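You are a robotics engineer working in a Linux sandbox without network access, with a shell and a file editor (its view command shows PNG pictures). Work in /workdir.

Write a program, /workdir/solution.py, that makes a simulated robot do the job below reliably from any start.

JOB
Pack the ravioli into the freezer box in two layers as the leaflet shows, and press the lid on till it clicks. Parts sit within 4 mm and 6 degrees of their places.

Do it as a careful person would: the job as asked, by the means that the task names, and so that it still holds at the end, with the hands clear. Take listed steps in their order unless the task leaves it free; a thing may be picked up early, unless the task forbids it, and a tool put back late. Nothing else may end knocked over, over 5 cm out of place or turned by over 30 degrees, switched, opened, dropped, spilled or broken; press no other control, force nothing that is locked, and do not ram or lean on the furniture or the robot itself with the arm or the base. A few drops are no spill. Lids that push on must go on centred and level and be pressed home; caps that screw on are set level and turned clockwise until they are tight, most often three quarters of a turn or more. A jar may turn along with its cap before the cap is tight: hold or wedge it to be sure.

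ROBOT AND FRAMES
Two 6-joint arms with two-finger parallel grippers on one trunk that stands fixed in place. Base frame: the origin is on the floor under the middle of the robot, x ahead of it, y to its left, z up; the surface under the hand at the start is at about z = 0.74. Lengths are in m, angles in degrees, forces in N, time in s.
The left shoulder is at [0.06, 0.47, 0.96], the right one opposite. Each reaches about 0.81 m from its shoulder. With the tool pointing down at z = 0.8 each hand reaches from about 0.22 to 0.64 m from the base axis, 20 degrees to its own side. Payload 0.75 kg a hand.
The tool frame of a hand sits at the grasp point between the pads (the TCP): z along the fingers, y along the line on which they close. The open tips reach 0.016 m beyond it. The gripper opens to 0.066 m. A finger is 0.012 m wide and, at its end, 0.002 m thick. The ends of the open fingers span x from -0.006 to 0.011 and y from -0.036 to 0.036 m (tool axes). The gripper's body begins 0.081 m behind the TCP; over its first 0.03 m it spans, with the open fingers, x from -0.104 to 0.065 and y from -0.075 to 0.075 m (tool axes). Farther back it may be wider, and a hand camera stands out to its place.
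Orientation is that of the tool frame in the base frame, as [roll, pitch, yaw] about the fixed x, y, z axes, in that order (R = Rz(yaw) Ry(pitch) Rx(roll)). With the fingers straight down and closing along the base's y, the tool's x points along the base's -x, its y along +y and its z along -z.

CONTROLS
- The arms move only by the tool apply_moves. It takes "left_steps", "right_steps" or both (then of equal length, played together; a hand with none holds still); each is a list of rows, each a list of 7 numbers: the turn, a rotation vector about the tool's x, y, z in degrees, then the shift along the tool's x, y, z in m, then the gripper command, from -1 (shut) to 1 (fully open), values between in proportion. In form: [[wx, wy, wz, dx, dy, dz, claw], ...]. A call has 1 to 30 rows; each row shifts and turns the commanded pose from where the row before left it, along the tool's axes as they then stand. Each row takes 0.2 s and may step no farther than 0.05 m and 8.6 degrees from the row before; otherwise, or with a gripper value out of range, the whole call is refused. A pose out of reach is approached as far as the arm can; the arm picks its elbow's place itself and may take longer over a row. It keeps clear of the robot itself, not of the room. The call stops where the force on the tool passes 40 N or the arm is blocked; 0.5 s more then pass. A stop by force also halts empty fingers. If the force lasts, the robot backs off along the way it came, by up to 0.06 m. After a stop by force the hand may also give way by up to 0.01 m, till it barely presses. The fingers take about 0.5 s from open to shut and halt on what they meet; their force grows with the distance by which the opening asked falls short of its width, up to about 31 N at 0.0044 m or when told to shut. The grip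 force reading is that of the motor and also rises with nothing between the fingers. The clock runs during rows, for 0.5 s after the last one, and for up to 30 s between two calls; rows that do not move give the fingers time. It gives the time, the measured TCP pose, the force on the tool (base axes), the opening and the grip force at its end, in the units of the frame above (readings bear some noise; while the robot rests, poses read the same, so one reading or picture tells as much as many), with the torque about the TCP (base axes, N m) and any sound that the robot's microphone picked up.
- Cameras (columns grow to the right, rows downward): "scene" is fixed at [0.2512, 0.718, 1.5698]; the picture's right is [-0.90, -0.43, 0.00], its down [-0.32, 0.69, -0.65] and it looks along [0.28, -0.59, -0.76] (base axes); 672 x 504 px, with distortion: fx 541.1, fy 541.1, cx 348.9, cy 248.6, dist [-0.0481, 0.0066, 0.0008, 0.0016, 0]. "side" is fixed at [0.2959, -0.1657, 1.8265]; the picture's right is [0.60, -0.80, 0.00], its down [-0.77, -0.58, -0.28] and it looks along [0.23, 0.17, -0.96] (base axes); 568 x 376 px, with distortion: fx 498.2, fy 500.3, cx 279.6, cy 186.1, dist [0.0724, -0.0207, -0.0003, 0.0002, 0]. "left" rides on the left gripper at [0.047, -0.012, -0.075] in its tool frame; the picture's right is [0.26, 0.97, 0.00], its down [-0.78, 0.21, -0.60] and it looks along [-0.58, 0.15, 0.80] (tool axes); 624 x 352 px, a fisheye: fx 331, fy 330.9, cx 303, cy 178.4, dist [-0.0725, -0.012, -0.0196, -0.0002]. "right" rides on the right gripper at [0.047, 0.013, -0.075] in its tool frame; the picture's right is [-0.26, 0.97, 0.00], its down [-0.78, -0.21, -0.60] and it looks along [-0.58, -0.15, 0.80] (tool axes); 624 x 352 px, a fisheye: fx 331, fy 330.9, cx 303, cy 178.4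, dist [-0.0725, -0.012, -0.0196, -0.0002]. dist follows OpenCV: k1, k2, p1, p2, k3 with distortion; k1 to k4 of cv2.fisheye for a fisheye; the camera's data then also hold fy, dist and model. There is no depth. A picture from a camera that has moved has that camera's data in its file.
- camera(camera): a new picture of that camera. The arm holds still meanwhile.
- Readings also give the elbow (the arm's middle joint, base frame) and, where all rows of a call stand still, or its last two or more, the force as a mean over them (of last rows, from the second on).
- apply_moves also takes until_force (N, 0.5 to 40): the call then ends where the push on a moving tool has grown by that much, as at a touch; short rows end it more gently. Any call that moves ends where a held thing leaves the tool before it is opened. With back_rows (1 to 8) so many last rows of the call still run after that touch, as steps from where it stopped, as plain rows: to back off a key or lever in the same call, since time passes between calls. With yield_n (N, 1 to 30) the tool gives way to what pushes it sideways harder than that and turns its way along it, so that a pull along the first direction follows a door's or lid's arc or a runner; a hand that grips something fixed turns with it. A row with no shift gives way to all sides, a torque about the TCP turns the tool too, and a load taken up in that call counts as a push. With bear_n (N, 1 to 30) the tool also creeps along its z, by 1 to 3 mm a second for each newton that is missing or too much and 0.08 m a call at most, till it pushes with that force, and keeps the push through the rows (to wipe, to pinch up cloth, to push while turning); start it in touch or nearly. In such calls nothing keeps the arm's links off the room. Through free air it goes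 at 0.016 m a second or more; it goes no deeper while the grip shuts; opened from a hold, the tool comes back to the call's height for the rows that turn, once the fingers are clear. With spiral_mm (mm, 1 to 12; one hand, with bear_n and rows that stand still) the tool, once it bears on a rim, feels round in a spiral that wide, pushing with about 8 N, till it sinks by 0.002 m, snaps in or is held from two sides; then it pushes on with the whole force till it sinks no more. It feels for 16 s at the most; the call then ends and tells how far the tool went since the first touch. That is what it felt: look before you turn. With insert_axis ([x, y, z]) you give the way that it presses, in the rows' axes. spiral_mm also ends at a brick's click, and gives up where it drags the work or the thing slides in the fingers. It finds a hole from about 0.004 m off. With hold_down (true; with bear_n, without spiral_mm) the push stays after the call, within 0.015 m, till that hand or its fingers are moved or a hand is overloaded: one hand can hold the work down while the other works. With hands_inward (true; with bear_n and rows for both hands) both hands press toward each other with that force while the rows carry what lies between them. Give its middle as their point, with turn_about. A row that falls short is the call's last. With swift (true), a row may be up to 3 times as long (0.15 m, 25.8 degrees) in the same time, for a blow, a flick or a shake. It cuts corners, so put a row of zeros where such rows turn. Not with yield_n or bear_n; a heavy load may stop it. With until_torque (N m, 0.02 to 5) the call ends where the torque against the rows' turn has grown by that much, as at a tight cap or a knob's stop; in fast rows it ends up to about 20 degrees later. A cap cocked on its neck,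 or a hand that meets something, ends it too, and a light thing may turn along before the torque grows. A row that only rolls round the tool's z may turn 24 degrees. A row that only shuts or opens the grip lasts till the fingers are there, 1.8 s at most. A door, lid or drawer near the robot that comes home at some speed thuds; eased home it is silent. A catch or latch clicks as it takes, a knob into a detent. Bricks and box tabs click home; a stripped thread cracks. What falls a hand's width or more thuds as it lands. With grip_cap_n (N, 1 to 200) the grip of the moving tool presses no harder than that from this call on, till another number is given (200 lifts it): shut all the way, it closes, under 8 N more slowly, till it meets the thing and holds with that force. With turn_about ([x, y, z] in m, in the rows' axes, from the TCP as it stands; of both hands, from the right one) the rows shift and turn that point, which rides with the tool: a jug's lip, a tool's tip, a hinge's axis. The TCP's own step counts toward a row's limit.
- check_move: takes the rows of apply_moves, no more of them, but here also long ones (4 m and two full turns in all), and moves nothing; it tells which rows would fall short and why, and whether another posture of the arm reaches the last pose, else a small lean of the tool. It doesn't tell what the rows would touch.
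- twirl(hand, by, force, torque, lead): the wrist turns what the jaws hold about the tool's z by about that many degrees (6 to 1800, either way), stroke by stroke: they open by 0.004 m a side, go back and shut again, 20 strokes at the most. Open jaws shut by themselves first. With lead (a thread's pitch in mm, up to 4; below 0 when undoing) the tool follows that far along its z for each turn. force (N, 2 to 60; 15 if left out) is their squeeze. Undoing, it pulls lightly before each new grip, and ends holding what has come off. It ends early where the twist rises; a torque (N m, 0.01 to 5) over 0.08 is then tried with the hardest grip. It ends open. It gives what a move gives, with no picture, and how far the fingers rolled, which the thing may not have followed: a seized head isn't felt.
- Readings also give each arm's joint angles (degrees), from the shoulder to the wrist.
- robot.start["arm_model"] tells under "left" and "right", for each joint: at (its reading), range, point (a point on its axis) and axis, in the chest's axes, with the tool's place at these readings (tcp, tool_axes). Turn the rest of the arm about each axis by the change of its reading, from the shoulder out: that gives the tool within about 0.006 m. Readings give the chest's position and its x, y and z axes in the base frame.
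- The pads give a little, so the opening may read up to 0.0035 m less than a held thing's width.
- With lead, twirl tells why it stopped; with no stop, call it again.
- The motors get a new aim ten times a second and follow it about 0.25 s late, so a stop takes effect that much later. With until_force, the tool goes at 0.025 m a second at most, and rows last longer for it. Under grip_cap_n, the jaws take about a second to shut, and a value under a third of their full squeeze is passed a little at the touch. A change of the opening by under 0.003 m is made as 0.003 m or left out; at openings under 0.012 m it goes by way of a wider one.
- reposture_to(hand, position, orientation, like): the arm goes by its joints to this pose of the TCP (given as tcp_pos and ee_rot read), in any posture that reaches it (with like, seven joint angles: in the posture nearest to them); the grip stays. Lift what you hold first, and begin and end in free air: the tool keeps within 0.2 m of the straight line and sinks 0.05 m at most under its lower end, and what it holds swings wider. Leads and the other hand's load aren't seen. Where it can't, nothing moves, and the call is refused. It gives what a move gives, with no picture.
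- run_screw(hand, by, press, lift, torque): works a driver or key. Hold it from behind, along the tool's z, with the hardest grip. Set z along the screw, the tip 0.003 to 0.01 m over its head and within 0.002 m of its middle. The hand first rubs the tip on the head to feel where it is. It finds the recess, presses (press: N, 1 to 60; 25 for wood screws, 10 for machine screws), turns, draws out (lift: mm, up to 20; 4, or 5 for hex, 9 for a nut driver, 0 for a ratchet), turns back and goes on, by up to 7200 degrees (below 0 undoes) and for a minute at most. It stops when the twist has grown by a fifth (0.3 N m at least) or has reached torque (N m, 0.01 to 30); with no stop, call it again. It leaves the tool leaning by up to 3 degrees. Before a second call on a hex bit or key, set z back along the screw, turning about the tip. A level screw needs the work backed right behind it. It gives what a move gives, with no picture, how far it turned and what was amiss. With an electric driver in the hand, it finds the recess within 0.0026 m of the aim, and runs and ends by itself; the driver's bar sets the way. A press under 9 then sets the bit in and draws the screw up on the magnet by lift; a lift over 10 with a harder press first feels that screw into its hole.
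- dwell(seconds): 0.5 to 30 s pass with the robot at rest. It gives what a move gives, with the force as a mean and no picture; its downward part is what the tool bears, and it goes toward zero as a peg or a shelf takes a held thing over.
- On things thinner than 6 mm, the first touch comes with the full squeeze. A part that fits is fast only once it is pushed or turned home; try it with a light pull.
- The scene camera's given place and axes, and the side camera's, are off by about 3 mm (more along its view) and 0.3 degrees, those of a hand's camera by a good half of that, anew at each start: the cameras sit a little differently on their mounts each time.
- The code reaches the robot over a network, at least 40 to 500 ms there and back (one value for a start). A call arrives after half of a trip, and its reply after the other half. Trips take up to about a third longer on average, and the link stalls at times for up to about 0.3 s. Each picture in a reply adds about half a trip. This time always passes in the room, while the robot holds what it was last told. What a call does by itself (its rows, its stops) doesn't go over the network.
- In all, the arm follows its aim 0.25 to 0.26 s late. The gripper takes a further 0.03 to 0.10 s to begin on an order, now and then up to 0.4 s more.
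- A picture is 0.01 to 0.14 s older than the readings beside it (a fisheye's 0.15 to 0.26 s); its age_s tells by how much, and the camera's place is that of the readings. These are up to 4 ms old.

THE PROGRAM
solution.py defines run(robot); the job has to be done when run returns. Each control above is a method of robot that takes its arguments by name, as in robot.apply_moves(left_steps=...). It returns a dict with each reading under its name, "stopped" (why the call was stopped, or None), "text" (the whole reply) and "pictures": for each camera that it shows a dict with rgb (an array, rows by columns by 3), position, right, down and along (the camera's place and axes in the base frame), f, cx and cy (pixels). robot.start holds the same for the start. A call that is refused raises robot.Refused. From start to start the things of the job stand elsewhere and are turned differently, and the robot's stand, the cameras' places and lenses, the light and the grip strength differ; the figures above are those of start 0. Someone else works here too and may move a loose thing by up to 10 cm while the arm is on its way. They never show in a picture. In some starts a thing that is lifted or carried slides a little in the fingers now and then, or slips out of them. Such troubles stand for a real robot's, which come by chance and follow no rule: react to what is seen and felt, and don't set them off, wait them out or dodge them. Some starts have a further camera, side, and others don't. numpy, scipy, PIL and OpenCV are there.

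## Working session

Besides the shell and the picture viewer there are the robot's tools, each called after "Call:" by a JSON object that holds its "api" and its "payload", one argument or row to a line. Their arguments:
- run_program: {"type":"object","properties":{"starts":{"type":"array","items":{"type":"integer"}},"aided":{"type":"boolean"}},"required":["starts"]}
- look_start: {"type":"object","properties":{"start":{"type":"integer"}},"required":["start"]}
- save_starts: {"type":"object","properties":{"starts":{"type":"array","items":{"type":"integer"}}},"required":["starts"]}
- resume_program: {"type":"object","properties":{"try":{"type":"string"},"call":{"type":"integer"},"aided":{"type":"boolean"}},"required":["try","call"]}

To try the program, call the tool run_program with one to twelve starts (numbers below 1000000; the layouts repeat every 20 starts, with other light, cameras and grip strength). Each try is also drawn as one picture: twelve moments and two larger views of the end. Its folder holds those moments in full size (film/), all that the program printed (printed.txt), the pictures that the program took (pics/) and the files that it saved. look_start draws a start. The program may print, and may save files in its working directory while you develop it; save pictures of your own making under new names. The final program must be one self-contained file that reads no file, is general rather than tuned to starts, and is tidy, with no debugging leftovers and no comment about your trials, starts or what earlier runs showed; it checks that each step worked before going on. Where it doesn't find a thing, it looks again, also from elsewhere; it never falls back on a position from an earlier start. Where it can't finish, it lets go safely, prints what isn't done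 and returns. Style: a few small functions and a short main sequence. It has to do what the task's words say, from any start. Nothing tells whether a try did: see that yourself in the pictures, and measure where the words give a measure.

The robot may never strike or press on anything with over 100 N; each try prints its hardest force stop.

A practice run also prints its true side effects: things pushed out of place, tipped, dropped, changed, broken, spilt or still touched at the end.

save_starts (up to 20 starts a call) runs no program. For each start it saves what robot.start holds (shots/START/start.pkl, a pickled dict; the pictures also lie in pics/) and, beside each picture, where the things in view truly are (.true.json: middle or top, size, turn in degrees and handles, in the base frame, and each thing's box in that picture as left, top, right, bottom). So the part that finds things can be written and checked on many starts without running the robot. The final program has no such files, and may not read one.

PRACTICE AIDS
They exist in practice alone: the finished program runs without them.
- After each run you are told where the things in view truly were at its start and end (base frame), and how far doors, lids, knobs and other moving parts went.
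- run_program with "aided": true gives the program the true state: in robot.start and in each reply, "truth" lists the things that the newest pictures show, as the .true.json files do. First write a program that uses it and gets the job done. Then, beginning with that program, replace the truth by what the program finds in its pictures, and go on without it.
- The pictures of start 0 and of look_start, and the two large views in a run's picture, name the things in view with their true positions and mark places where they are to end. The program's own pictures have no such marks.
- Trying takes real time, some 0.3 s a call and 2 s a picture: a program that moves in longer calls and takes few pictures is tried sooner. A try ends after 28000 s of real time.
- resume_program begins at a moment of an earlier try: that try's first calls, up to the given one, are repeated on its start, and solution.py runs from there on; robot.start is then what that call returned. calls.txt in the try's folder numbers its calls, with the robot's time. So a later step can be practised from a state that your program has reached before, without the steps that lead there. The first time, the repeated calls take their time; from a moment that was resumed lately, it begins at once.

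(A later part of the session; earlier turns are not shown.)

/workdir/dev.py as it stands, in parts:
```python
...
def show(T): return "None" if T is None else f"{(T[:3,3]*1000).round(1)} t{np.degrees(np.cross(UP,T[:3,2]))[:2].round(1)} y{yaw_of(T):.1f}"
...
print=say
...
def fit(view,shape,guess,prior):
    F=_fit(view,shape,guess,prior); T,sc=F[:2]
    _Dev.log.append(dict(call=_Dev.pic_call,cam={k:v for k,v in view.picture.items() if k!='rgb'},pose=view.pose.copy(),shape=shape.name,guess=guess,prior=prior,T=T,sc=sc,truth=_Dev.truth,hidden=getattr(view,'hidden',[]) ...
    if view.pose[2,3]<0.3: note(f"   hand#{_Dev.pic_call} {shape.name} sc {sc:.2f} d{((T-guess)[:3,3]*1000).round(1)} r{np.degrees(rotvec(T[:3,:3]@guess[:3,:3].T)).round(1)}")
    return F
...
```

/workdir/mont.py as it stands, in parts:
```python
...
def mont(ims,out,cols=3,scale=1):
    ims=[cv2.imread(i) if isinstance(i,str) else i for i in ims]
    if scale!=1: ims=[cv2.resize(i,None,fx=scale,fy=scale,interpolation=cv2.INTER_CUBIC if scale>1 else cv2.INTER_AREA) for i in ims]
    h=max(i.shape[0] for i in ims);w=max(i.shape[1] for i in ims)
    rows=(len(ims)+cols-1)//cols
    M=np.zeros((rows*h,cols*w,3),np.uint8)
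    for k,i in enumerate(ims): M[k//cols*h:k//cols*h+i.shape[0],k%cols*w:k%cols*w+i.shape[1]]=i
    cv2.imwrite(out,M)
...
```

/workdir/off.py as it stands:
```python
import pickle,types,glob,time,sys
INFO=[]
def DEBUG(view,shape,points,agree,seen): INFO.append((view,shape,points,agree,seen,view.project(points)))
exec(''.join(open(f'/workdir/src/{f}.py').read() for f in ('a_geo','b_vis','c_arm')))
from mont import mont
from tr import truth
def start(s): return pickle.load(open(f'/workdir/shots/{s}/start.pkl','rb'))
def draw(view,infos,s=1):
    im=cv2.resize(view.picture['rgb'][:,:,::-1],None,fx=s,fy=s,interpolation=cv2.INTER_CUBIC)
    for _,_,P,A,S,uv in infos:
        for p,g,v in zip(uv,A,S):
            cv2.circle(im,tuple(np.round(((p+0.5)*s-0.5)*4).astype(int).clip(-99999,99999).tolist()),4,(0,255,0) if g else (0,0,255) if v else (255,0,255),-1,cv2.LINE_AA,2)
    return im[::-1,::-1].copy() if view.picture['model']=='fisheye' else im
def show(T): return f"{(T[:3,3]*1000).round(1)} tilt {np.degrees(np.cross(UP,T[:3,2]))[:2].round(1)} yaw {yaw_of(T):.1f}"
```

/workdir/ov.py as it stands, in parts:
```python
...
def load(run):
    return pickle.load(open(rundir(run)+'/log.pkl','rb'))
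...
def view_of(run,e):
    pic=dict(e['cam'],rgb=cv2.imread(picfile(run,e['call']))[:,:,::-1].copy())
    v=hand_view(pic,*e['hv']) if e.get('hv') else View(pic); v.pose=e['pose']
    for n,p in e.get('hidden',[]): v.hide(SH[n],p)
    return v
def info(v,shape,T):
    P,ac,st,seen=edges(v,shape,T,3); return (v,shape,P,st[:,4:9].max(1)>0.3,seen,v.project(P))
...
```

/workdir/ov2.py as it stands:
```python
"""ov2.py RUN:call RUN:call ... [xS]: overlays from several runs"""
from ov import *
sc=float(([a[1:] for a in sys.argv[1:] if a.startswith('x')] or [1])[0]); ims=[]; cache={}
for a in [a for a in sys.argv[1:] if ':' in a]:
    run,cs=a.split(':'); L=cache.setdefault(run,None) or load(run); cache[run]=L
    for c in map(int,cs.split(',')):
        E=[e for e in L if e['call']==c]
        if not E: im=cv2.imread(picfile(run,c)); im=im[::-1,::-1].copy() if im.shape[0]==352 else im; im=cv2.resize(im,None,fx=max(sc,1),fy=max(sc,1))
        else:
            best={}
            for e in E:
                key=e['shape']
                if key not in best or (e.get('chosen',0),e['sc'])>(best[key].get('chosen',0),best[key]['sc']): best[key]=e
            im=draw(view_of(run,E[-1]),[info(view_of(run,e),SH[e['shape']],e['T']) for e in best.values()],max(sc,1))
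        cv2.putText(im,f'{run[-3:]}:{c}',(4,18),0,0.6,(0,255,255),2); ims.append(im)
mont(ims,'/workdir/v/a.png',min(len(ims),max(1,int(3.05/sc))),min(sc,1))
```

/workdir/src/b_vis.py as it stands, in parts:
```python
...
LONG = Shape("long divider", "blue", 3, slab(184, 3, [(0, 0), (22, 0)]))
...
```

View /workdir/v/a.png

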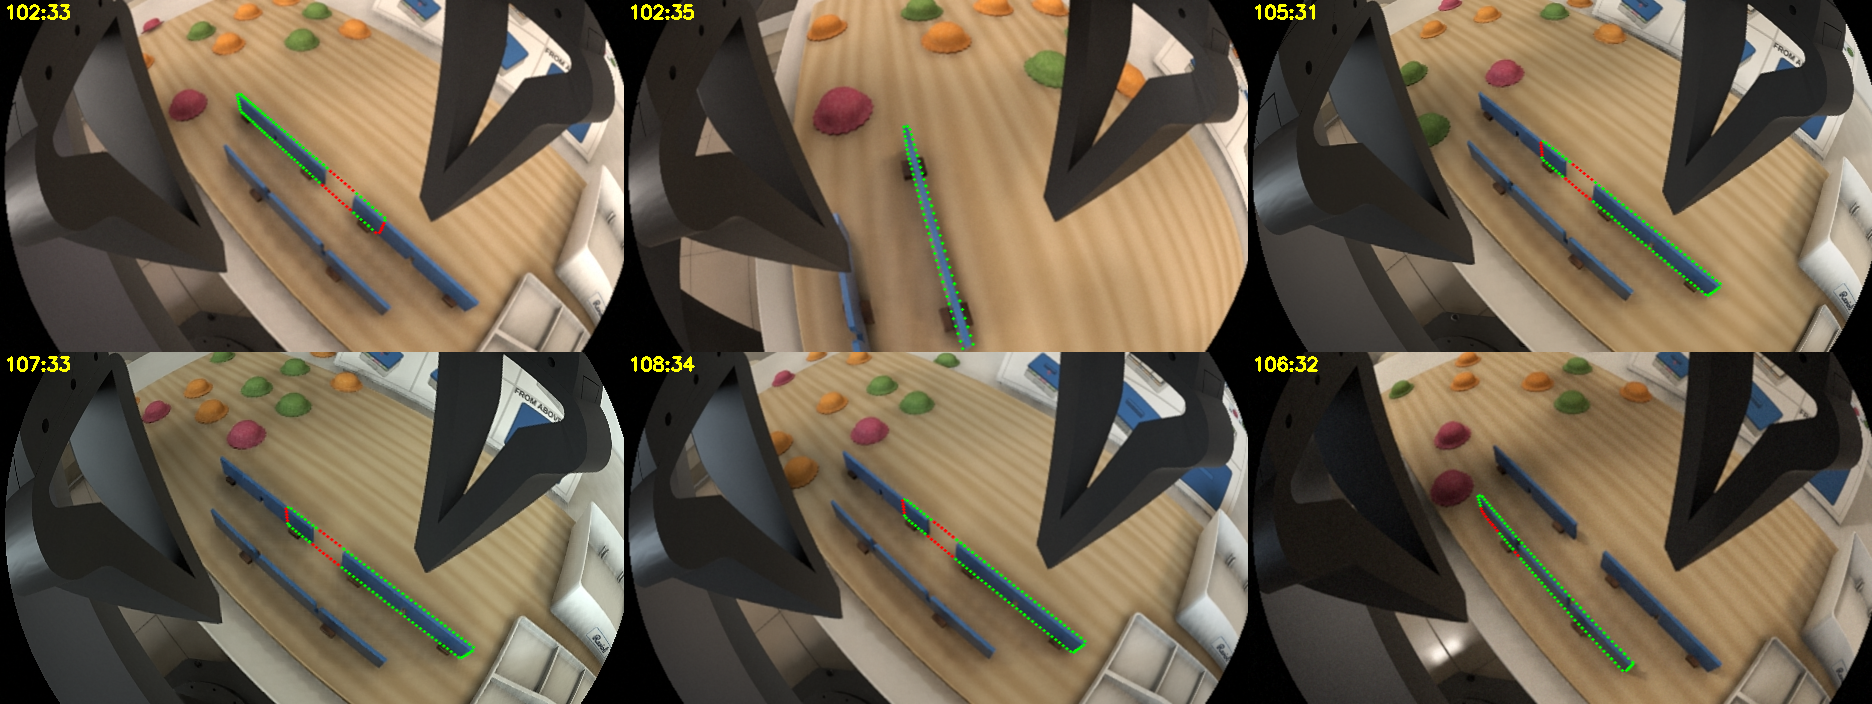

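```bash
cd /workdir; cat > t29.py <<'E'
from ov import *
ims=[]
for run,c in (('017_start102',33),('017_start107',33),('017_start108',34),('017_start105',31)):
    L=load(run); e=[e for e in L if e['call']==c][0]; v=view_of(run,e); F=fit(v,LONG,e['guess'],e['prior']); print(show(F.pose),F.share,show(e['guess']))
    im=draw(v,[info(v,LONG,F.pose)],3); ims.append(im[300:1000,500:1400])
mont(ims,'v/a.png',2,1)
E
python3 t29.py; for s in 101 110 118; do echo == $s; grep -B12 -A1 "short divider is not where" runs/017_start$s/dev.txt | cut -c1-200; done
```

```text
[295.7 -39.8 751.9] tilt [-0. -0.] yaw 89.7 0.5523809523809524 [296.1 -40.1 752. ] tilt [0. 0.] yaw 89.5
[291.3 -93.3 751.9] tilt [-0. -0.] yaw 90.5 0.6 [297.8 -93.2 752. ] tilt [0. 0.] yaw 90.5
[299.5 -48.9 751.9] tilt [-0.  -0.1] yaw 89.7 0.5714285714285714 [301.6 -62.6 752. ] tilt [0. 0.] yaw 89.9
[304.7 -44.4 752. ] tilt [ 0. -0.] yaw 90.4 0.7333333333333333 [301.9 -50.3 752. ] tilt [0. 0.] yaw 90.1
== 101
   hand#99 short divider sc 0.23 d[ 0. -0. -0.] r[ 0. -0. -0.]
   hand#99 short divider sc 0.25 d[-0.3 -0.1 -0.3] r[ 0.  -0.6 -0. ]
   spot#99 box  [ 544.3 -299.   751.6] t[ 0.1 -0. ] y89.4 [0.52, 0.62, 0.62, 0.38, 0.25, 0.62, 0.29, 0.34, 0.36, 0.34] inn[ 2.6 -0.4  0.2] TRUE [ 543 -289  779] y90 t0 E[ 0.   0.2 -0.5 -2.9  1.   2.6]
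      mv#100 r to [ 530.2 -267.8  789.3] hd -0.7 lean 19.9 roll 0.2 off [3.  1.6 3.1] r[ 0.4 -0.8 -0.3] F[-0.8, 0.0, 2.0] st 0.00
      mv#101 r to [ 530.2 -267.8  789.3] hd -0.7 lean 19.9 roll 0.2 off [-2.9 -1.6 -2.9] r[-0.3  0.7 -0.5] F[-0.2, -0.2, 1.0] st 0.00
      mv#102 r to [ 530.2 -267.8  789.3] hd -0.7 lean 19.9 roll 0.2 off [-0.7  0.4  0.1] r[ 0.2 -0.1 -0.1] F[0.8, 0.7, -3.3] st 0.00
      mv#103 r to [ 530.2 -267.7  763.3] hd -0.7 lean 19.9 roll 0.2 off [-1.4 -0.4  0.7] r[-0.2  0.3  0.5] F[-4.4, -1.4, 6.3] st 0.00
   grip#104 right 0.0142 {} -> w 0.0144 F 0.1 at [ 528.6 -268.   763.9] hd -0.3 lean 19.6 roll 0.1
      mv#105 r to [ 528.6 -268.   833.9] hd -0.3 lean 19.6 roll 0.1 off [ 1.3  0.1 -0.7] r[-0.1 -0.3  0.1] F[1.0, -0.3, -2.7] st 0.00
   grip#106 right 0.0660 {} -> w 0.066 F 0.1 at [ 530.6 -267.6  834.8] hd -0.3 lean 19.9 roll 0.1
   spot#107 box  [ 543.8 -298.9  751.6] t[ 0.1 -0. ] y89.4 [0.6, 0.61, 0.61, 0.43, 0.28, 0.3, 0.35, 0.29, 0.59, 0.44] inn[-0.8  0.1 -0.1] TRUE [ 541 -289  779] y90 t0 E[ 0.   0.2 -0.4 -2.9  0.9  2.7]
   spot#107 short divider NOT SEEN [ 543.2 -268.4  755.6] t[0. 0.] y-0.2 [0.51, 0.5, 0.5] inn[ 1.4  0.  -0.1] TRUE [ 541 -258  767] y-180 t0
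the short divider is not where it was
      mv#108 l to [412.8 339.6 959. ] hd -20.3 lean -0.0 roll 0.0 off [-0.1  1.2  3.1] r[-0.2 -0.8 -0.4] F[1.4, -0.9, 1.1] st 0.00
== 110
      mv#114 r to [ 584.1 -207.3  799.7] hd -0.9 lean 30.1 roll 0.1 off [ 2.  -0.4  0.7] r[ 0.1 -0.1 -0.4] F[-4.3, -1.4, 1.3] st 0.00
   hand#115 short divider sc 0.22 d[-0. -0. -0.] r[ 0. -0.  0.]
   hand#115 short divider sc 0.19 d[-0.3 -0.1 -0.1] r[ 0.  -0.4 -0. ]
   spot#115 box  [ 596.7 -238.7  751.3] t[0. 0.] y89.1 [0.58, 0.58, 0.58, 0.22, 0.58, 0.23, 0.25, 0.14, 0.2, 0.33] inn[ 0.5 -0.1 -0.1] TRUE [ 594 -244  779] y-91 t0 E[ 0.  -0.2  0.3  1.4 -1.9 -0.3]
      mv#116 r to [ 584.3 -207.3  793.7] hd -0.9 lean 30.1 roll 0.1 off [-1. -1.  0.] r[-0.   0.   0.1] F[-0.1, 0.5, 1.7] st 0.00
      mv#117 r to [ 584.3 -207.3  793.7] hd -0.9 lean 30.1 roll 0.1 off [-0.2  0.6 -0.1] r[0.2 0.1 0. ] F[-3.6, -2.7, 0.8] st 0.00
      mv#118 r to [ 584.3 -207.3  767.7] hd -0.9 lean 30.1 roll 0.1 off [-0.6 -0.7  0.4] r[-0.3 -0.1  0.3] F[-1.9, -1.1, 4.1] st 0.00
   grip#119 right 0.0142 {} -> w 0.0141 F 0.0 at [ 582.9 -207.6  767.6] hd -0.6 lean 30.0 roll -0.2
      mv#120 r to [ 582.9 -207.6  837.6] hd -0.6 lean 30.0 roll -0.2 off [ 1.   0.8 -1.3] r[-0.3 -0.   0.1] F[0.7, 0.2, -2.7] st 0.00
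   grip#121 right 0.0660 {} -> w 0.0659 F 0.1 at [ 584.6 -205.8  838.9] hd -0.7 lean 30.1 roll -0.2
   spot#122 box  [ 596.7 -238.6  751.3] t[0. 0.] y89.1 [0.65, 0.65, 0.65, 0.22, 0.38, 0.35, 0.22, 0.65, 0.28, 0.27] inn[-0.1 -0.1 -0. ] TRUE [ 593 -244  779] y-91 t0 E[ 0.  -0.2  0.3  1.4 -1.9 -0.3]
   spot#122 short divider NOT SEEN [ 596.6 -208.4  755.3] t[0. 0.] y-0.6 [0.39, 0.39, 0.41, 0.33, 0.35] inn[ 1.4 -0.7 -0.1] TRUE [ 594 -214  767] y179 t0
the short divider is not where it was
      mv#123 l to [457.4 389.6 959. ] hd -11.4 lean -0.0 roll 0.0 off [-0.9  1.4  0.4] r[ 0.2 -0.2  0.1] F[3.7, -0.8, -0.2] st 0.00
== 118
      mv#101 r to [ 543.5 -220.1  806.9] hd -1.2 lean 31.2 roll 0.1 off [ 1.5 -1.   1.8] r[ 0.  -0.6 -0.2] F[-2.7, -2.1, 1.6] st 0.00
   hand#102 short divider sc 0.20 d[-0. -0. -0.] r[ 0. -0. -0.]
   hand#102 short divider sc 0.20 d[-0.2 -0.1 -0.1] r[ 0.  -0.3 -0. ]
   spot#102 box  [ 554.8 -252.5  751.4] t[ 0. -0.] y87.5 [0.39, 0.58, 0.58, 0.18, 0.23, 0.29, 0.28, 0.23, 0.38, 0.26] inn[ 4.4 -1.   0.1] TRUE [ 563 -259  779] y-93 t0 E[-0.6 -0.1 -0.1  3.1  2.4  3.9]
      mv#103 r to [ 548.6 -220.8  800.8] hd -2.5 lean 31.1 roll 0.1 off [-1.3  1.5  0. ] r[0.1 0.3 0.1] F[-3.7, -1.0, 1.2] st 0.00
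      mv#104 r to [ 548.6 -220.8  800.8] hd -2.5 lean 31.1 roll 0.1 off [ 0.3  0.9 -0.5] r[ 0. -0.  0.] F[0.3, 0.0, 2.0] st 0.00
      mv#105 r to [ 548.6 -220.8  774.8] hd -2.5 lean 31.1 roll 0.1 off [-0.5 -1.9  0.5] r[0.  0.1 0. ] F[-0.7, 0.6, 3.6] st 0.00
   grip#106 right 0.0139 {} -> w 0.0139 F 0.0 at [ 548.2 -223.5  772.8] hd -2.5 lean 31.1 roll -0.1
      mv#107 r to [ 548.2 -223.5  842.8] hd -2.5 lean 31.1 roll -0.1 off [0.8 1.3 1.2] r[-0.   0.5 -0.1] F[0.9, 0.3, -2.7] st 0.00
   grip#108 right 0.0660 {} -> w 0.0657 F 0.1 at [ 550.5 -221.4  846. ] hd -2.6 lean 31.0 roll 0.2
   spot#109 box  [ 557.6 -254.   751.4] t[ 0. -0.] y87.2 [0.48, 0.61, 0.62, 0.3, 0.23, 0.27, 0.19, 0.62, 0.5, 0.28] inn[ 2.7 -1.5  0.4] TRUE [ 566 -260  779] y-93 t0 E[-0.6 -0.1 -0.1  3.1  2.4  3.9]
   spot#109 short divider NOT SEEN [ 555.7 -223.4  755.4] t[0. 0.] y-2.4 [0.52, 0.52, 0.51, 0.38, 0.48] inn[-2.3  0.7 -0. ] TRUE [ 568 -229  767] y178 t0
the short divider is not where it was
      mv#110 l to [410.5 381.6 959. ] hd -14.2 lean -0.0 roll 0.0 off [ 1.8  0.2 -2.2] r[-0.1  0.  -0.1] F[-3.2, 1.3, 0.2] st 0.00
```

View /workdir/v/a.png

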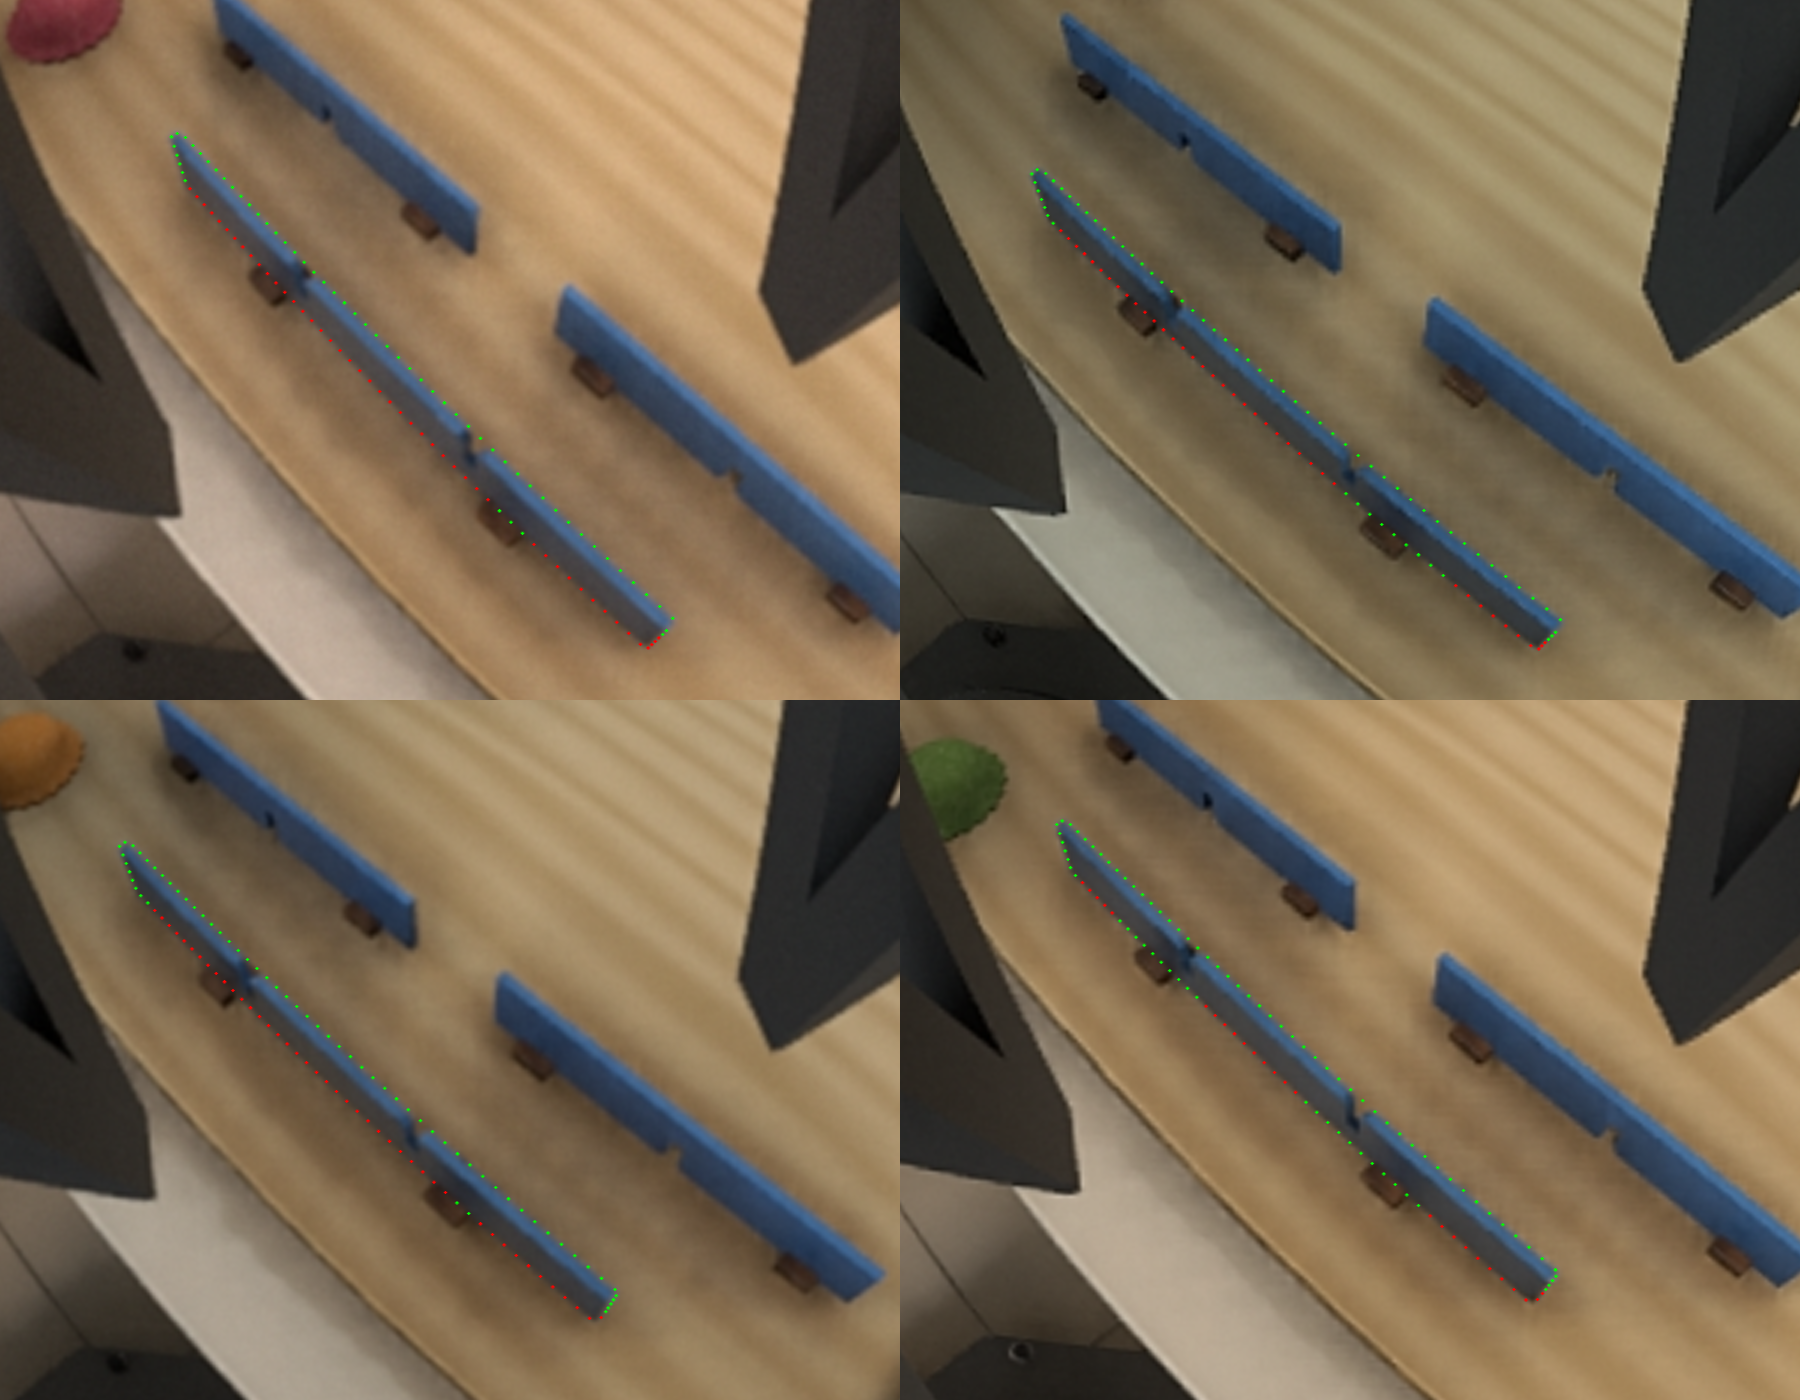

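```bash
cd /workdir; for s in 100 101 103 104 106 110 118; do echo == $s; awk '/== orange/{n++} n>=6' runs/017_start$s/dev.txt | grep -v "INBOX\|hand#" | awk '{print} /the shelf (is|does)/{exit}' | tail -n +2 | cut -c1-215 | tail -n 17 | grep -v "grip#"; done
```

```text
== 100
      mv#429 r to [ 613.7 -287.7  837.4] hd -269.9 lean 4.5 roll -7.0 off [-1.8 -2.1 -1.9] r[-0.3  0.5 -0. ] F[-3.3, -0.3, 0.0] st 0.31
      mv#430 r to [ 613.7 -287.7  837.4] hd -269.9 lean 4.5 roll -7.0 off [ 3.3 -0.2  1.4] r[ 0.1 -0.5 -0.1] F[-3.2, -0.3, -2.3] st 0.31
      mv#431 r to [ 613.7 -287.7  837.4] hd -269.9 lean 4.5 roll -7.0 off [-1.2 -0.5 -1.9] r[-0.1  0.2 -0. ] F[8.2, 2.3, -1.2] st 0.31
      mv#432 r to [ 613.7 -287.7  823.4] hd -269.9 lean 4.5 roll -7.0 off [1.  0.3 1.6] r[-0.1  0.  -0.1] F[-2.2, -1.1, 0.2] st 0.26
      mv#433 r to [ 607.  -295.1  808.1] hd -269.6 lean -0.4 roll -0.0 off [1.6 1.  2.6] r[ 0.2 -0.7 -0. ] F[-7.2, -1.9, -0.4] st 0.71
      mv#434 r to [ 610.2 -292.5  797.1] hd -269.6 lean -0.4 roll -0.0 off [ 0.1 -0.9  2.6] r[-0.2  0.2 -0. ] F[-3.5, -1.5, 0.6] st 0.77
      mv#435 r to [ 610.2 -292.5  794.1] hd -269.6 lean -0.4 roll -0.0 off [-0.7  0.6 -3.4] r[ 0.2  0.2 -0.1] F[0.8, 0.2, 1.0] st 0.77
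      mv#436 r to [ 610.2 -292.5  794.1] hd -269.6 lean -0.4 roll -0.0 off [-0.6 -0.3 -3.4] r[ 0.   0.3 -0.1] F[0.8, 0.5, -2.8] st 0.77
      mv#437 r to [ 610.2 -292.5  794.1] hd -269.6 lean -0.4 roll -0.0 off [-0.4 -0.7 -2.2] r[-0.1  0.2  0.2] F[5.8, 1.3, -3.1] st 0.77
      mv#438 r to [ 610.2 -292.5  789.1] hd -269.6 lean -0.4 roll -0.0 off [ 0.4 -0.6  1.2] r[-0.2 -0.3  0.1] F[-1.9, -1.0, 0.1] st 0.76
      mv#440 r to [ 612.  -292.9  879.9] hd -269.5 lean -0.5 roll -0.6 off [-1.6  0.7 -2.8] r[ 0.   0.4 -0.1] F[1.2, -0.2, -1.4] st 1.06
   spot#442 box  [ 611.6 -290.5  752.2] t[ 0. -0.] y90.3 [0.81] inn[-0.6 -0.8 -0.4] TRUE [ 603 -296  791] y-90 t0 E[ 1.   0.1 -0.4 -2.  -2.1  1.4]
   spot#442 shelf  [ 622.3 -274.7  778.7] t[ 0. -0.] y90.2 [0.8, 0.8, 0.8, 0.17, 0.73] inn[11.7 18.9  0.7] TRUE [ 603 -296  791] y-90 t0 E[ 0.9  0.1 -0.4 -2.  -2.1  1.4]
misfit shelf [ 15.7 -10.8   0.5] t[0. 0.] y-0.1
the shelf is off its place
== 101
      mv#390 r to [ 384.6 -543.1  912.6] hd -4.8 lean -0.0 roll 0.0 off [-2.5  2.1 -4.6] r[ 1.3  0.4 -0.1] F[-3.3, 1.2, -2.0] st 0.00
   spot#391 box  [ 536.  -295.   752.6] t[0. 0.] y89.8 [0.74] inn[1.9 1.9 1. ] TRUE [ 536 -288  779] y90 t0 E[ 0.4  0.1 -0.6 -3.1  1.   2.9]
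      mv#392 r to [ 537.6 -291.8  853.4] hd 89.5 lean 5.1 roll -6.9 off [ 0.5 -5.3 -4.5] r[-1.   0.2 -0.3] F[0.4, -0.5, 0.7] st 0.00
      mv#394 r to [ 537.7 -291.7  838.6] hd 89.6 lean 4.7 roll -7.0 off [ 1.  -0.7  0.3] r[ 0.  -0.1  0.2] F[-0.6, 0.0, 0.4] st 0.00
      mv#395 r to [ 537.7 -291.7  824.6] hd 89.6 lean 4.7 roll -7.0 off [-0.  -0.5  0.5] r[ 0.1  0.2 -0.3] F[0.4, -0.3, 0.8] st 0.00
      mv#396 r to [ 531.1 -299.   809.2] hd 90.0 lean -0.3 roll 0.0 off [1.3 0.3 0.5] r[-0.3 -0.2  0.1] F[-4.2, -1.3, -0.8] st 0.00
      mv#397 r to [ 533.9 -297.2  798.2] hd 90.0 lean -0.3 roll 0.0 off [ 0.1 -0.1  0.7] r[-0.1 -0.1  0.1] F[-5.5, -2.3, 0.9] st 0.00
      mv#398 r to [ 533.9 -297.2  795.2] hd 90.0 lean -0.3 roll 0.0 off [-1.4 -0.2 -2.1] r[ 0.3 -0.1  0.2] F[-1.4, -0.5, -0.5] st 0.00
      mv#399 r to [ 533.9 -297.2  795.2] hd 90.0 lean -0.3 roll 0.0 off [ 0.5 -0.9  0.1] r[-0.  0.  0.] F[-4.4, -3.1, 0.0] st 0.00
      mv#400 r to [ 533.9 -297.2  790.2] hd 90.0 lean -0.3 roll 0.0 off [ 1.3 -0.2  0.3] r[-0.  -0.1 -0.2] F[-0.3, -0.6, 2.3] st 0.00
      mv#402 r to [ 534.6 -297.3  879.8] hd 89.7 lean -0.3 roll 0.0 off [-0.2  1.7  0.8] r[ 0.1  0.  -0.1] F[1.7, -0.2, -3.0] st 0.00
   spot#404 box  [ 533.3 -297.4  752.6] t[0. 0.] y90.0 [0.53, 0.73, 0.73, 0.67, 0.68, 0.34, 0.39, 0.45, 0.38, 0.38] inn[-2.8 -2.3 -0.4] TRUE [ 533 -291  779] y90 t0 E[ 0.4  0.1 -0.6 -3.1  1.   2.8]
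   spot#404 shelf  [ 533.7 -278.9  778.1] t[0. 0.] y90.1 [0.66, 0.66, 0.66, 0.63, 0.72, 0.21, 0.28] inn[-1.4 19.3 -0.8] TRUE [ 534 -291  791] y-90 t0 E[ 0.4  0.1 -0.6 -3.1  1.1  2.8]
misfit shelf [18.5 -0.4 -0.4] t[-0.  0.] y0.1
the shelf is off its place
== 103
   spot#374 box  [ 541.2 -441.1  752.1] t[0.  0.1] y88.8 [0.67, 0.67, 0.66, 0.47, 0.67, 0.43, 0.54, 0.3, 0.36, 0.49] inn[ 1.5  0.3 -0.4] TRUE [ 534 -442  779] y89 t0 E[ 0.3 -0.2 -0.  -0.8 -2.  -1.4]
      mv#375 r to [ 543.  -439.9  850.9] hd 88.5 lean 4.7 roll -6.9 off [-1.8 -3.2 -3.5] r[-1.   0.  -0.1] F[1.0, -0.7, 1.5] st 0.00
      mv#377 r to [ 543.2 -439.9  836.2] hd 88.6 lean 4.4 roll -7.0 off [-1.1 -0.  -1.8] r[0.1 0.5 0.1] F[-0.3, 0.2, 0.4] st 0.00
      mv#378 r to [ 543.2 -439.9  822.2] hd 88.6 lean 4.4 roll -7.0 off [ 2.1 -0.5  2.3] r[-0.1 -0.   0.1] F[0.4, -0.9, 1.7] st 0.00
      mv#379 r to [ 536.2 -447.2  807. ] hd 88.9 lean -0.6 roll 0.0 off [ 0.7 -0.   0. ] r[-0.1 -0.2 -0.1] F[-4.3, -0.4, -0.1] st 0.00
      mv#380 r to [ 538.4 -445.8  796. ] hd 88.9 lean -0.6 roll 0.0 off [ 0.2 -0.1  0.5] r[-0.1 -0.1 -0.1] F[-3.5, -0.6, 0.2] st 0.00
      mv#381 r to [ 538.4 -445.8  793. ] hd 88.9 lean -0.6 roll 0.0 off [ 0.3  0.6 -1.7] r[ 0.1 -0.   0.1] F[-3.4, 0.2, 0.6] st 0.00
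      mv#382 r to [ 538.4 -445.8  793. ] hd 88.9 lean -0.6 roll 0.0 off [-1.6  0.4 -1.9] r[0.1 0.6 0.1] F[3.5, 0.8, -4.3] st 0.00
      mv#383 r to [ 538.4 -445.8  793. ] hd 88.9 lean -0.6 roll 0.0 off [-0.1 -0.9 -0.2] r[-0.3 -0.2 -0.3] F[6.2, 0.5, -1.9] st 0.00
      mv#384 r to [ 538.4 -445.8  788. ] hd 88.9 lean -0.6 roll 0.0 off [1.1 0.5 1.9] r[ 0.1 -0.2  0.2] F[-5.3, -0.3, 0.2] st 0.00
      mv#386 r to [ 539.4 -445.2  879.8] hd 89.1 lean -0.5 roll -0.1 off [-0.3  0.4  0.6] r[ 0.1 -0.   0. ] F[0.7, 0.7, -2.5] st 0.00
   spot#388 box  [ 538.  -444.   752.1] t[0.  0.1] y89.1 [0.52, 0.81] inn[-3.3 -3.  -0. ] TRUE [ 533 -444  791] y-91 t0 E[ 0.3 -0.2 -0.  -0.8 -2.  -1.4]
   spot#388 shelf  [ 539.  -425.3  777.7] t[0. 0.] y89.2 [0.65, 0.66, 0.66, 0.53, 0.72, 0.49] inn[-0.5 18.9 -0.7] TRUE [ 533 -444  791] y-91 t0 E[ 0.3 -0.2 -0.  -0.8 -2.  -1.4]
misfit shelf [18.7 -0.6 -0.4] t[-0.1  0. ] y0.1
the shelf is off its place
== 104
      mv#406 r to [ 357.6 -303.6  791.9] hd 83.8 lean 0.3 roll -0.5 off [2.2 0.6 2.7] r[-0.2 -0.  -0.2] F[0.4, -0.6, -3.2] st 0.00
      mv#408 r to [ 372.  -574.7  912. ] hd -10.3 lean -0.0 roll 0.0 off [-2.9  3.  -6.7] r[ 1.3 -0.1  0.1] F[-3.3, 0.6, -1.1] st 0.00
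   spot#409 box  [ 546.4 -342.1  752. ] t[-0.  0.] y91.6 [0.72, 0.73, 0.73, 0.46, 0.74, 0.55, 0.37, 0.51, 0.4, 0.47] inn[ 1.7  1.1 -0. ] TRUE [ 544 -342  779] y-89 t0 E[ 1.1 -0.  -0.2 -3.1 -0.5 -0.2]
      mv#410 r to [ 548.1 -340.   851.7] hd -268.7 lean 5.3 roll -6.9 off [-1.  -4.  -4.2] r[-0.9  0.4 -0.1] F[1.6, 0.4, 0.5] st 0.00
      mv#412 r to [ 548.2 -340.1  837. ] hd -268.7 lean 4.9 roll -7.0 off [ 0.3 -1.1 -0.2] r[-0.3  0.2 -0. ] F[0.6, 0.1, 1.1] st 0.00
      mv#413 r to [ 548.2 -340.1  823. ] hd -268.7 lean 4.9 roll -7.0 off [-0.   0.6  0.9] r[ 0.1 -0.1 -0.2] F[0.4, 0.0, 1.3] st 0.00
      mv#414 r to [ 541.6 -347.6  807.7] hd -268.4 lean -0.0 roll 0.0 off [1.2 1.2 0.8] r[ 0.3 -0.3  0. ] F[-5.1, -0.5, 0.2] st 0.00
      mv#415 r to [ 544.4 -344.9  796.7] hd -268.4 lean -0.0 roll 0.0 off [-0.3 -0.9 -0.3] r[ 0.2  0.3 -0. ] F[-5.8, -1.4, 0.9] st 0.00
      mv#416 r to [ 544.4 -344.9  793.7] hd -268.4 lean -0.0 roll 0.0 off [-0.4 -0.6 -0.9] r[-0.4  0.  -0. ] F[0.3, -0.1, 0.7] st 0.00
      mv#417 r to [ 544.4 -344.9  788.7] hd -268.4 lean -0.0 roll 0.0 off [0.1 0.3 0.3] r[-0.2 -0.2  0. ] F[0.9, 0.6, 1.7] st 0.00
      mv#419 r to [ 544.2 -344.6  878.8] hd -268.3 lean -0.2 roll -0.2 off [0.7 0.6 0.8] r[0.3 0.1 0.2] F[1.1, -0.4, -2.1] st 0.00
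   spot#421 box  [ 546.4 -342.2  751.9] t[-0. -0.] y91.5 [0.75] inn[-2.1 -1.3 -0.6] TRUE [ 542 -344  779] y-88 t0 E[ 1.1 -0.1 -0.2 -2.9 -0.8 -0.2]
   spot#421 shelf  [ 554.7 -327.3  778.5] t[ 0. -0.] y91.6 [0.69, 0.69, 0.69, 0.67, 0.44, 0.24] inn[10.3 17.4  0.7] TRUE [ 542 -344  791] y-88 t0 E[ 1.  -0.1 -0.1 -2.9 -0.8 -0.2]
misfit shelf [14.7 -8.7  0.6] t[-0. -0.] y0.1
the shelf is off its place
== 106
      mv#364 r to [ 347.6 -546.4  911.3] hd -2.5 lean -0.0 roll 0.0 off [-2.3  4.4 -5.8] r[1.6 0.8 0.2] F[-2.7, 1.0, -2.2] st 0.00
   spot#365 box  [ 488.9 -292.3  751.3] t[0.2 0.1] y87.5 [0.68, 0.7, 0.71, 0.5, 0.49, 0.5, 0.55, 0.35, 0.52, 0.49] inn[ 1.1  1.2 -0.3] TRUE [ 490 -290  779] y-93 t0 E[ 0.8  0.3 -0.2 -3.1  0.7 -1. ]
      mv#366 r to [ 490.7 -290.1  852. ] hd 87.2 lean 4.9 roll -6.9 off [-1.  -5.3 -4. ] r[-0.9  0.3 -0.3] F[-1.1, 0.0, 1.5] st 0.00
      mv#368 r to [ 490.7 -290.1  837.3] hd 87.3 lean 4.5 roll -6.9 off [-0.5 -0.6  0.2] r[-0.2  0.   0.3] F[-0.5, 0.1, 1.1] st 0.00
      mv#369 r to [ 490.7 -290.1  823.3] hd 87.3 lean 4.5 roll -6.9 off [-1.2  1.8  0.3] r[ 0.4  0.1 -0. ] F[0.3, 0.2, 1.9] st 0.00
      mv#370 r to [ 483.7 -297.1  808. ] hd 87.6 lean -0.5 roll 0.1 off [ 2.5 -0.3  0.9] r[-0.  -0.5  0.1] F[-3.6, -1.0, -0.5] st 0.00
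      mv#371 r to [ 487.9 -295.9  797. ] hd 87.6 lean -0.5 roll 0.1 off [ 0.4  0.8 -0. ] r[ 0.1 -0.1  0. ] F[-2.0, -1.0, 0.6] st 0.00
      mv#372 r to [ 487.9 -295.9  794. ] hd 87.6 lean -0.5 roll 0.1 off [-1.2 -1.  -1.6] r[-0.2  0.1  0.2] F[1.1, 0.2, 1.3] st 0.00
      mv#373 r to [ 487.9 -295.9  794. ] hd 87.6 lean -0.5 roll 0.1 off [-0.7 -0.5  0.3] r[-0.2  0.4 -0.1] F[-4.4, -1.4, -0.1] st 0.00
      mv#374 r to [ 487.9 -295.9  789. ] hd 87.6 lean -0.5 roll 0.1 off [0.  0.7 0.2] r[ 0.2 -0.  -0.1] F[0.1, 0.5, 1.9] st 0.00
      mv#376 r to [ 488.  -295.2  878.6] hd 87.5 lean -0.2 roll -0.1 off [ 0.8 -0.3  1. ] r[-0.1  0.1 -0. ] F[0.4, -0.2, -2.0] st 0.00
   spot#378 box  [ 488.5 -295.9  751.3] t[0.2 0.1] y87.5 [0.69, 0.81] inn[-0.6 -3.8 -0.1] TRUE [ 489 -293  779] y-93 t0 E[ 0.8  0.3 -0.2 -3.1  0.7 -1. ]
   spot#378 shelf  [ 500.4 -279.5  777.6] t[ 0. -0.] y87.3 [0.77, 0.77, 0.76, 0.69, 0.72, 0.31, 0.09] inn[12.6 16.2  0.5] TRUE [ 490 -292  791] y-93 t0 E[ 0.8  0.2 -0.2 -3.1  0.7 -1. ]
misfit shelf [ 17.  -11.1   0.2] t[-0.1  0.2] y-0.1
the shelf is off its place
== 110
      mv#405 r to [ 435.7 -194.2  791. ] hd -267.8 lean -0.2 roll 0.7 off [1.8 0.9 0.2] r[ 0.4 -0.5 -0.3] F[-0.6, 0.2, -3.4] st 0.00
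      mv#407 r to [ 455.8 -497.   912. ] hd -1.8 lean -0.0 roll 0.0 off [-0.1 -0.8  3.1] r[ 0.5 -0.2  0.2] F[-3.9, 0.5, -1.1] st 0.00
   spot#408 box  [ 593.8 -241.1  752. ] t[0. 0.] y89.1 [0.64, 0.64, 0.64, 0.55, 0.64, 0.52, 0.55, 0.33, 0.5, 0.31] inn[ 0.2  0.9 -0.6] TRUE [ 590 -246  779] y-91 t0 E[-0.1 -0.4  0.4  1.2 -2.  -0.6]
      mv#409 r to [ 595.6 -238.9  850.7] hd 88.9 lean 4.9 roll -6.9 off [-2.3 -1.7 -9.4] r[-0.7  1.  -0.3] F[-2.0, -0.7, 0.5] st 0.36
      mv#411 r to [ 595.7 -238.8  835.9] hd 89.0 lean 4.5 roll -7.0 off [ 1.2 -0.2  2.5] r[ 0.1 -0.1  0.6] F[0.2, 0.0, 0.5] st 0.32
      mv#412 r to [ 595.7 -238.8  821.9] hd 89.0 lean 4.5 roll -7.0 off [ 0.7 -0.8  0. ] r[ 0.1 -0.1  0. ] F[0.2, -0.2, 0.2] st 0.27
      mv#413 r to [ 588.7 -246.2  806.6] hd 89.3 lean -0.5 roll 0.0 off [0.7 0.8 0.8] r[-0.1 -0.  -0.5] F[-7.7, -3.0, -0.6] st 0.73
      mv#414 r to [ 591.  -244.   795.6] hd 89.3 lean -0.5 roll 0.0 off [1.4 1.  0.9] r[ 0.2 -0.5 -0.2] F[-3.8, -1.9, 0.6] st 0.77
      mv#415 r to [ 591.  -244.   792.6] hd 89.3 lean -0.5 roll 0.0 off [-0.9  0.1 -0.3] r[-0.   0.4  0.2] F[-7.8, -3.5, -0.3] st 0.76
      mv#416 r to [ 591.  -244.   787.6] hd 89.3 lean -0.5 roll 0.0 off [-1.  -0.8 -0.4] r[-0.3  0.1  0.3] F[-2.1, 0.2, 5.5] st 0.75
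      mv#418 r to [ 590.  -244.6  877.3] hd 89.6 lean -0.7 roll 0.2 off [ 0.2 -0.6 -0.3] r[ 0.  -0.2  0.1] F[-1.8, -0.9, -2.4] st 1.05
   spot#420 box  [ 591.  -242.6  752. ] t[0. 0.] y89.3 [0.55, 0.61, 0.62, 0.41, 0.56, 0.43, 0.61, 0.56, 0.18, 0.41] inn[-3.  -1.5 -0. ] TRUE [ 587 -247  779] y-91 t0 E[-0.1 -0.4  0.4  1.2 -2.  -0.6]
   spot#420 shelf  [ 591.5 -224.2  777.5] t[0. 0.] y89.3 [0.69, 0.69, 0.7, 0.72, 0.23, 0.19, 0.24] inn[ 1.2 21.2 -0.9] TRUE [ 586 -248  791] y-91 t0 E[-0.1 -0.4  0.4  1.2 -2.  -0.6]
misfit shelf [18.5 -0.3 -0.5] t[-0.  0.] y0.0
the shelf is off its place
== 118
      mv#397 r to [ 389.1 -206.9  781.2] hd -268.4 lean -0.0 roll 0.0 off [-0.6  2.1  0.8] r[ 0.1  0.2 -0.2] F[-0.1, 0.0, 1.5] st 0.00
   spot#398 shelf  [ 389.2 -206.7  752.2] t[ 0. -0.] y91.5 [0.76] inn[ 0.1  0.2 -0. ] TRUE [ 397 -210  765] y-88 t0 E[-1.1 -0.2 -0.1  3.4  2.5  3.7]
      mv#399 r to [ 389.2 -206.7  763.2] hd -268.5 lean -0.0 roll 0.0 off [0.1 0.1 0.4] r[-0.  -0.4  0.1] F[1.3, 0.6, 1.5] st 0.00
      mv#401 r to [ 389.3 -206.9  792.6] hd -268.5 lean -0.2 roll -0.4 off [0.4 1.9 1.6] r[0.3 0.1 0.4] F[0.5, 1.4, -3.5] st 0.00
      mv#403 r to [ 421.1 -511.8  912.2] hd -1.8 lean -0.0 roll 0.0 off [-2.6  3.5 -1.8] r[ 1.   0.2 -0.1] F[-3.9, 0.0, -1.5] st 0.00
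   spot#404 box  [ 559.1 -256.   752.2] t[-0.  0.] y86.8 [0.64, 0.63, 0.63, 0.53, 0.51, 0.29, 0.63, 0.54, 0.3, 0.53] inn[ 3.2 -0.2  1.2] TRUE [ 568 -259  779] y-93 t0 E[-1.1 -0.2 -0.1  3.3  2.6  3.6]
      mv#405 r to [ 560.9 -254.   852.1] hd 86.5 lean 4.5 roll -7.0 off [ 2.6 -4.4 -5.9] r[-0.7  0.2 -0.4] F[-0.5, 0.9, 0.9] st 0.00
      mv#407 r to [ 561.  -254.1  837.4] hd 86.6 lean 4.0 roll -7.0 off [-0.8  1.3  0.8] r[-0.2  0.3 -0.1] F[0.3, 0.1, 0.8] st 0.00
      mv#408 r to [ 561.  -254.1  823.4] hd 86.6 lean 4.0 roll -7.0 off [ 0.2 -0.8 -1.5] r[ 0.1 -0.1  0.1] F[-0.1, -0.4, 1.8] st 0.00
      mv#409 r to [ 553.9 -261.1  808.1] hd 86.9 lean -1.0 roll -0.0 off [3.5 1.7 6.6] r[ 0.  -0.7  0.2] F[-6.5, -2.5, 2.5] st 0.00
      mv#410 r to [ 559.  -258.   797.1] hd 86.9 lean -1.0 roll -0.0 off [2.9 0.7 5.7] r[ 0.4 -1.1 -0.5] F[-7.3, -2.5, 9.4] st 0.02
      mv#411 r to [ 559.  -258.   794.1] hd 86.9 lean -1.0 roll -0.0 off [3.3 1.  8.4] r[ 0.2 -0.8 -0.2] F[-4.0, -2.0, 14.4] st 0.01
      mv#412 r to [ 559.  -258.   794.1] hd 86.9 lean -1.0 roll -0.0 off [3.3 1.1 8. ] r[ 0.3 -0.9 -0.1] F[-1.4, -0.1, 23.6] st 0.01
      mv#413 r to [ 559.  -258.   794.1] hd 86.9 lean -1.0 roll -0.0 off [3.4 1.1 7.7] r[ 0.4 -1.1  0. ] F[1.7, 0.7, 28.5] st 0.01
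      mv#414 r to [ 559.  -258.   789.1] hd 86.9 lean -1.0 roll -0.0 off [ 3.5  1.4 12. ] r[ 0.6 -1.   0. ] F[-7.3, -3.7, 31.4] st 0.00
the shelf does not go down
```

```bash
cd /workdir; python3 ov2.py 017_start100:442 017_start101:404,107 017_start110:420,122 017_start118:404,406,433 017_start100:427
```

```text
[ WARN:0@1.705] global loadsave.cpp:275 findDecoder imread_('/workdir/runs/017_start100/p0427.png'): can't open/read file: check file path/integrity
Traceback (most recent call last):
  File "/workdir/ov2.py", line 8, in <module>
    if not E: im=cv2.imread(picfile(run,c)); im=im[::-1,::-1].copy() if im.shape[0]==352 else im; im=cv2.resize(im,None,fx=max(sc,1),fy=max(sc,1))
                                                                        ^^^^^^^^
AttributeError: 'NoneType' object has no attribute 'shape'
```

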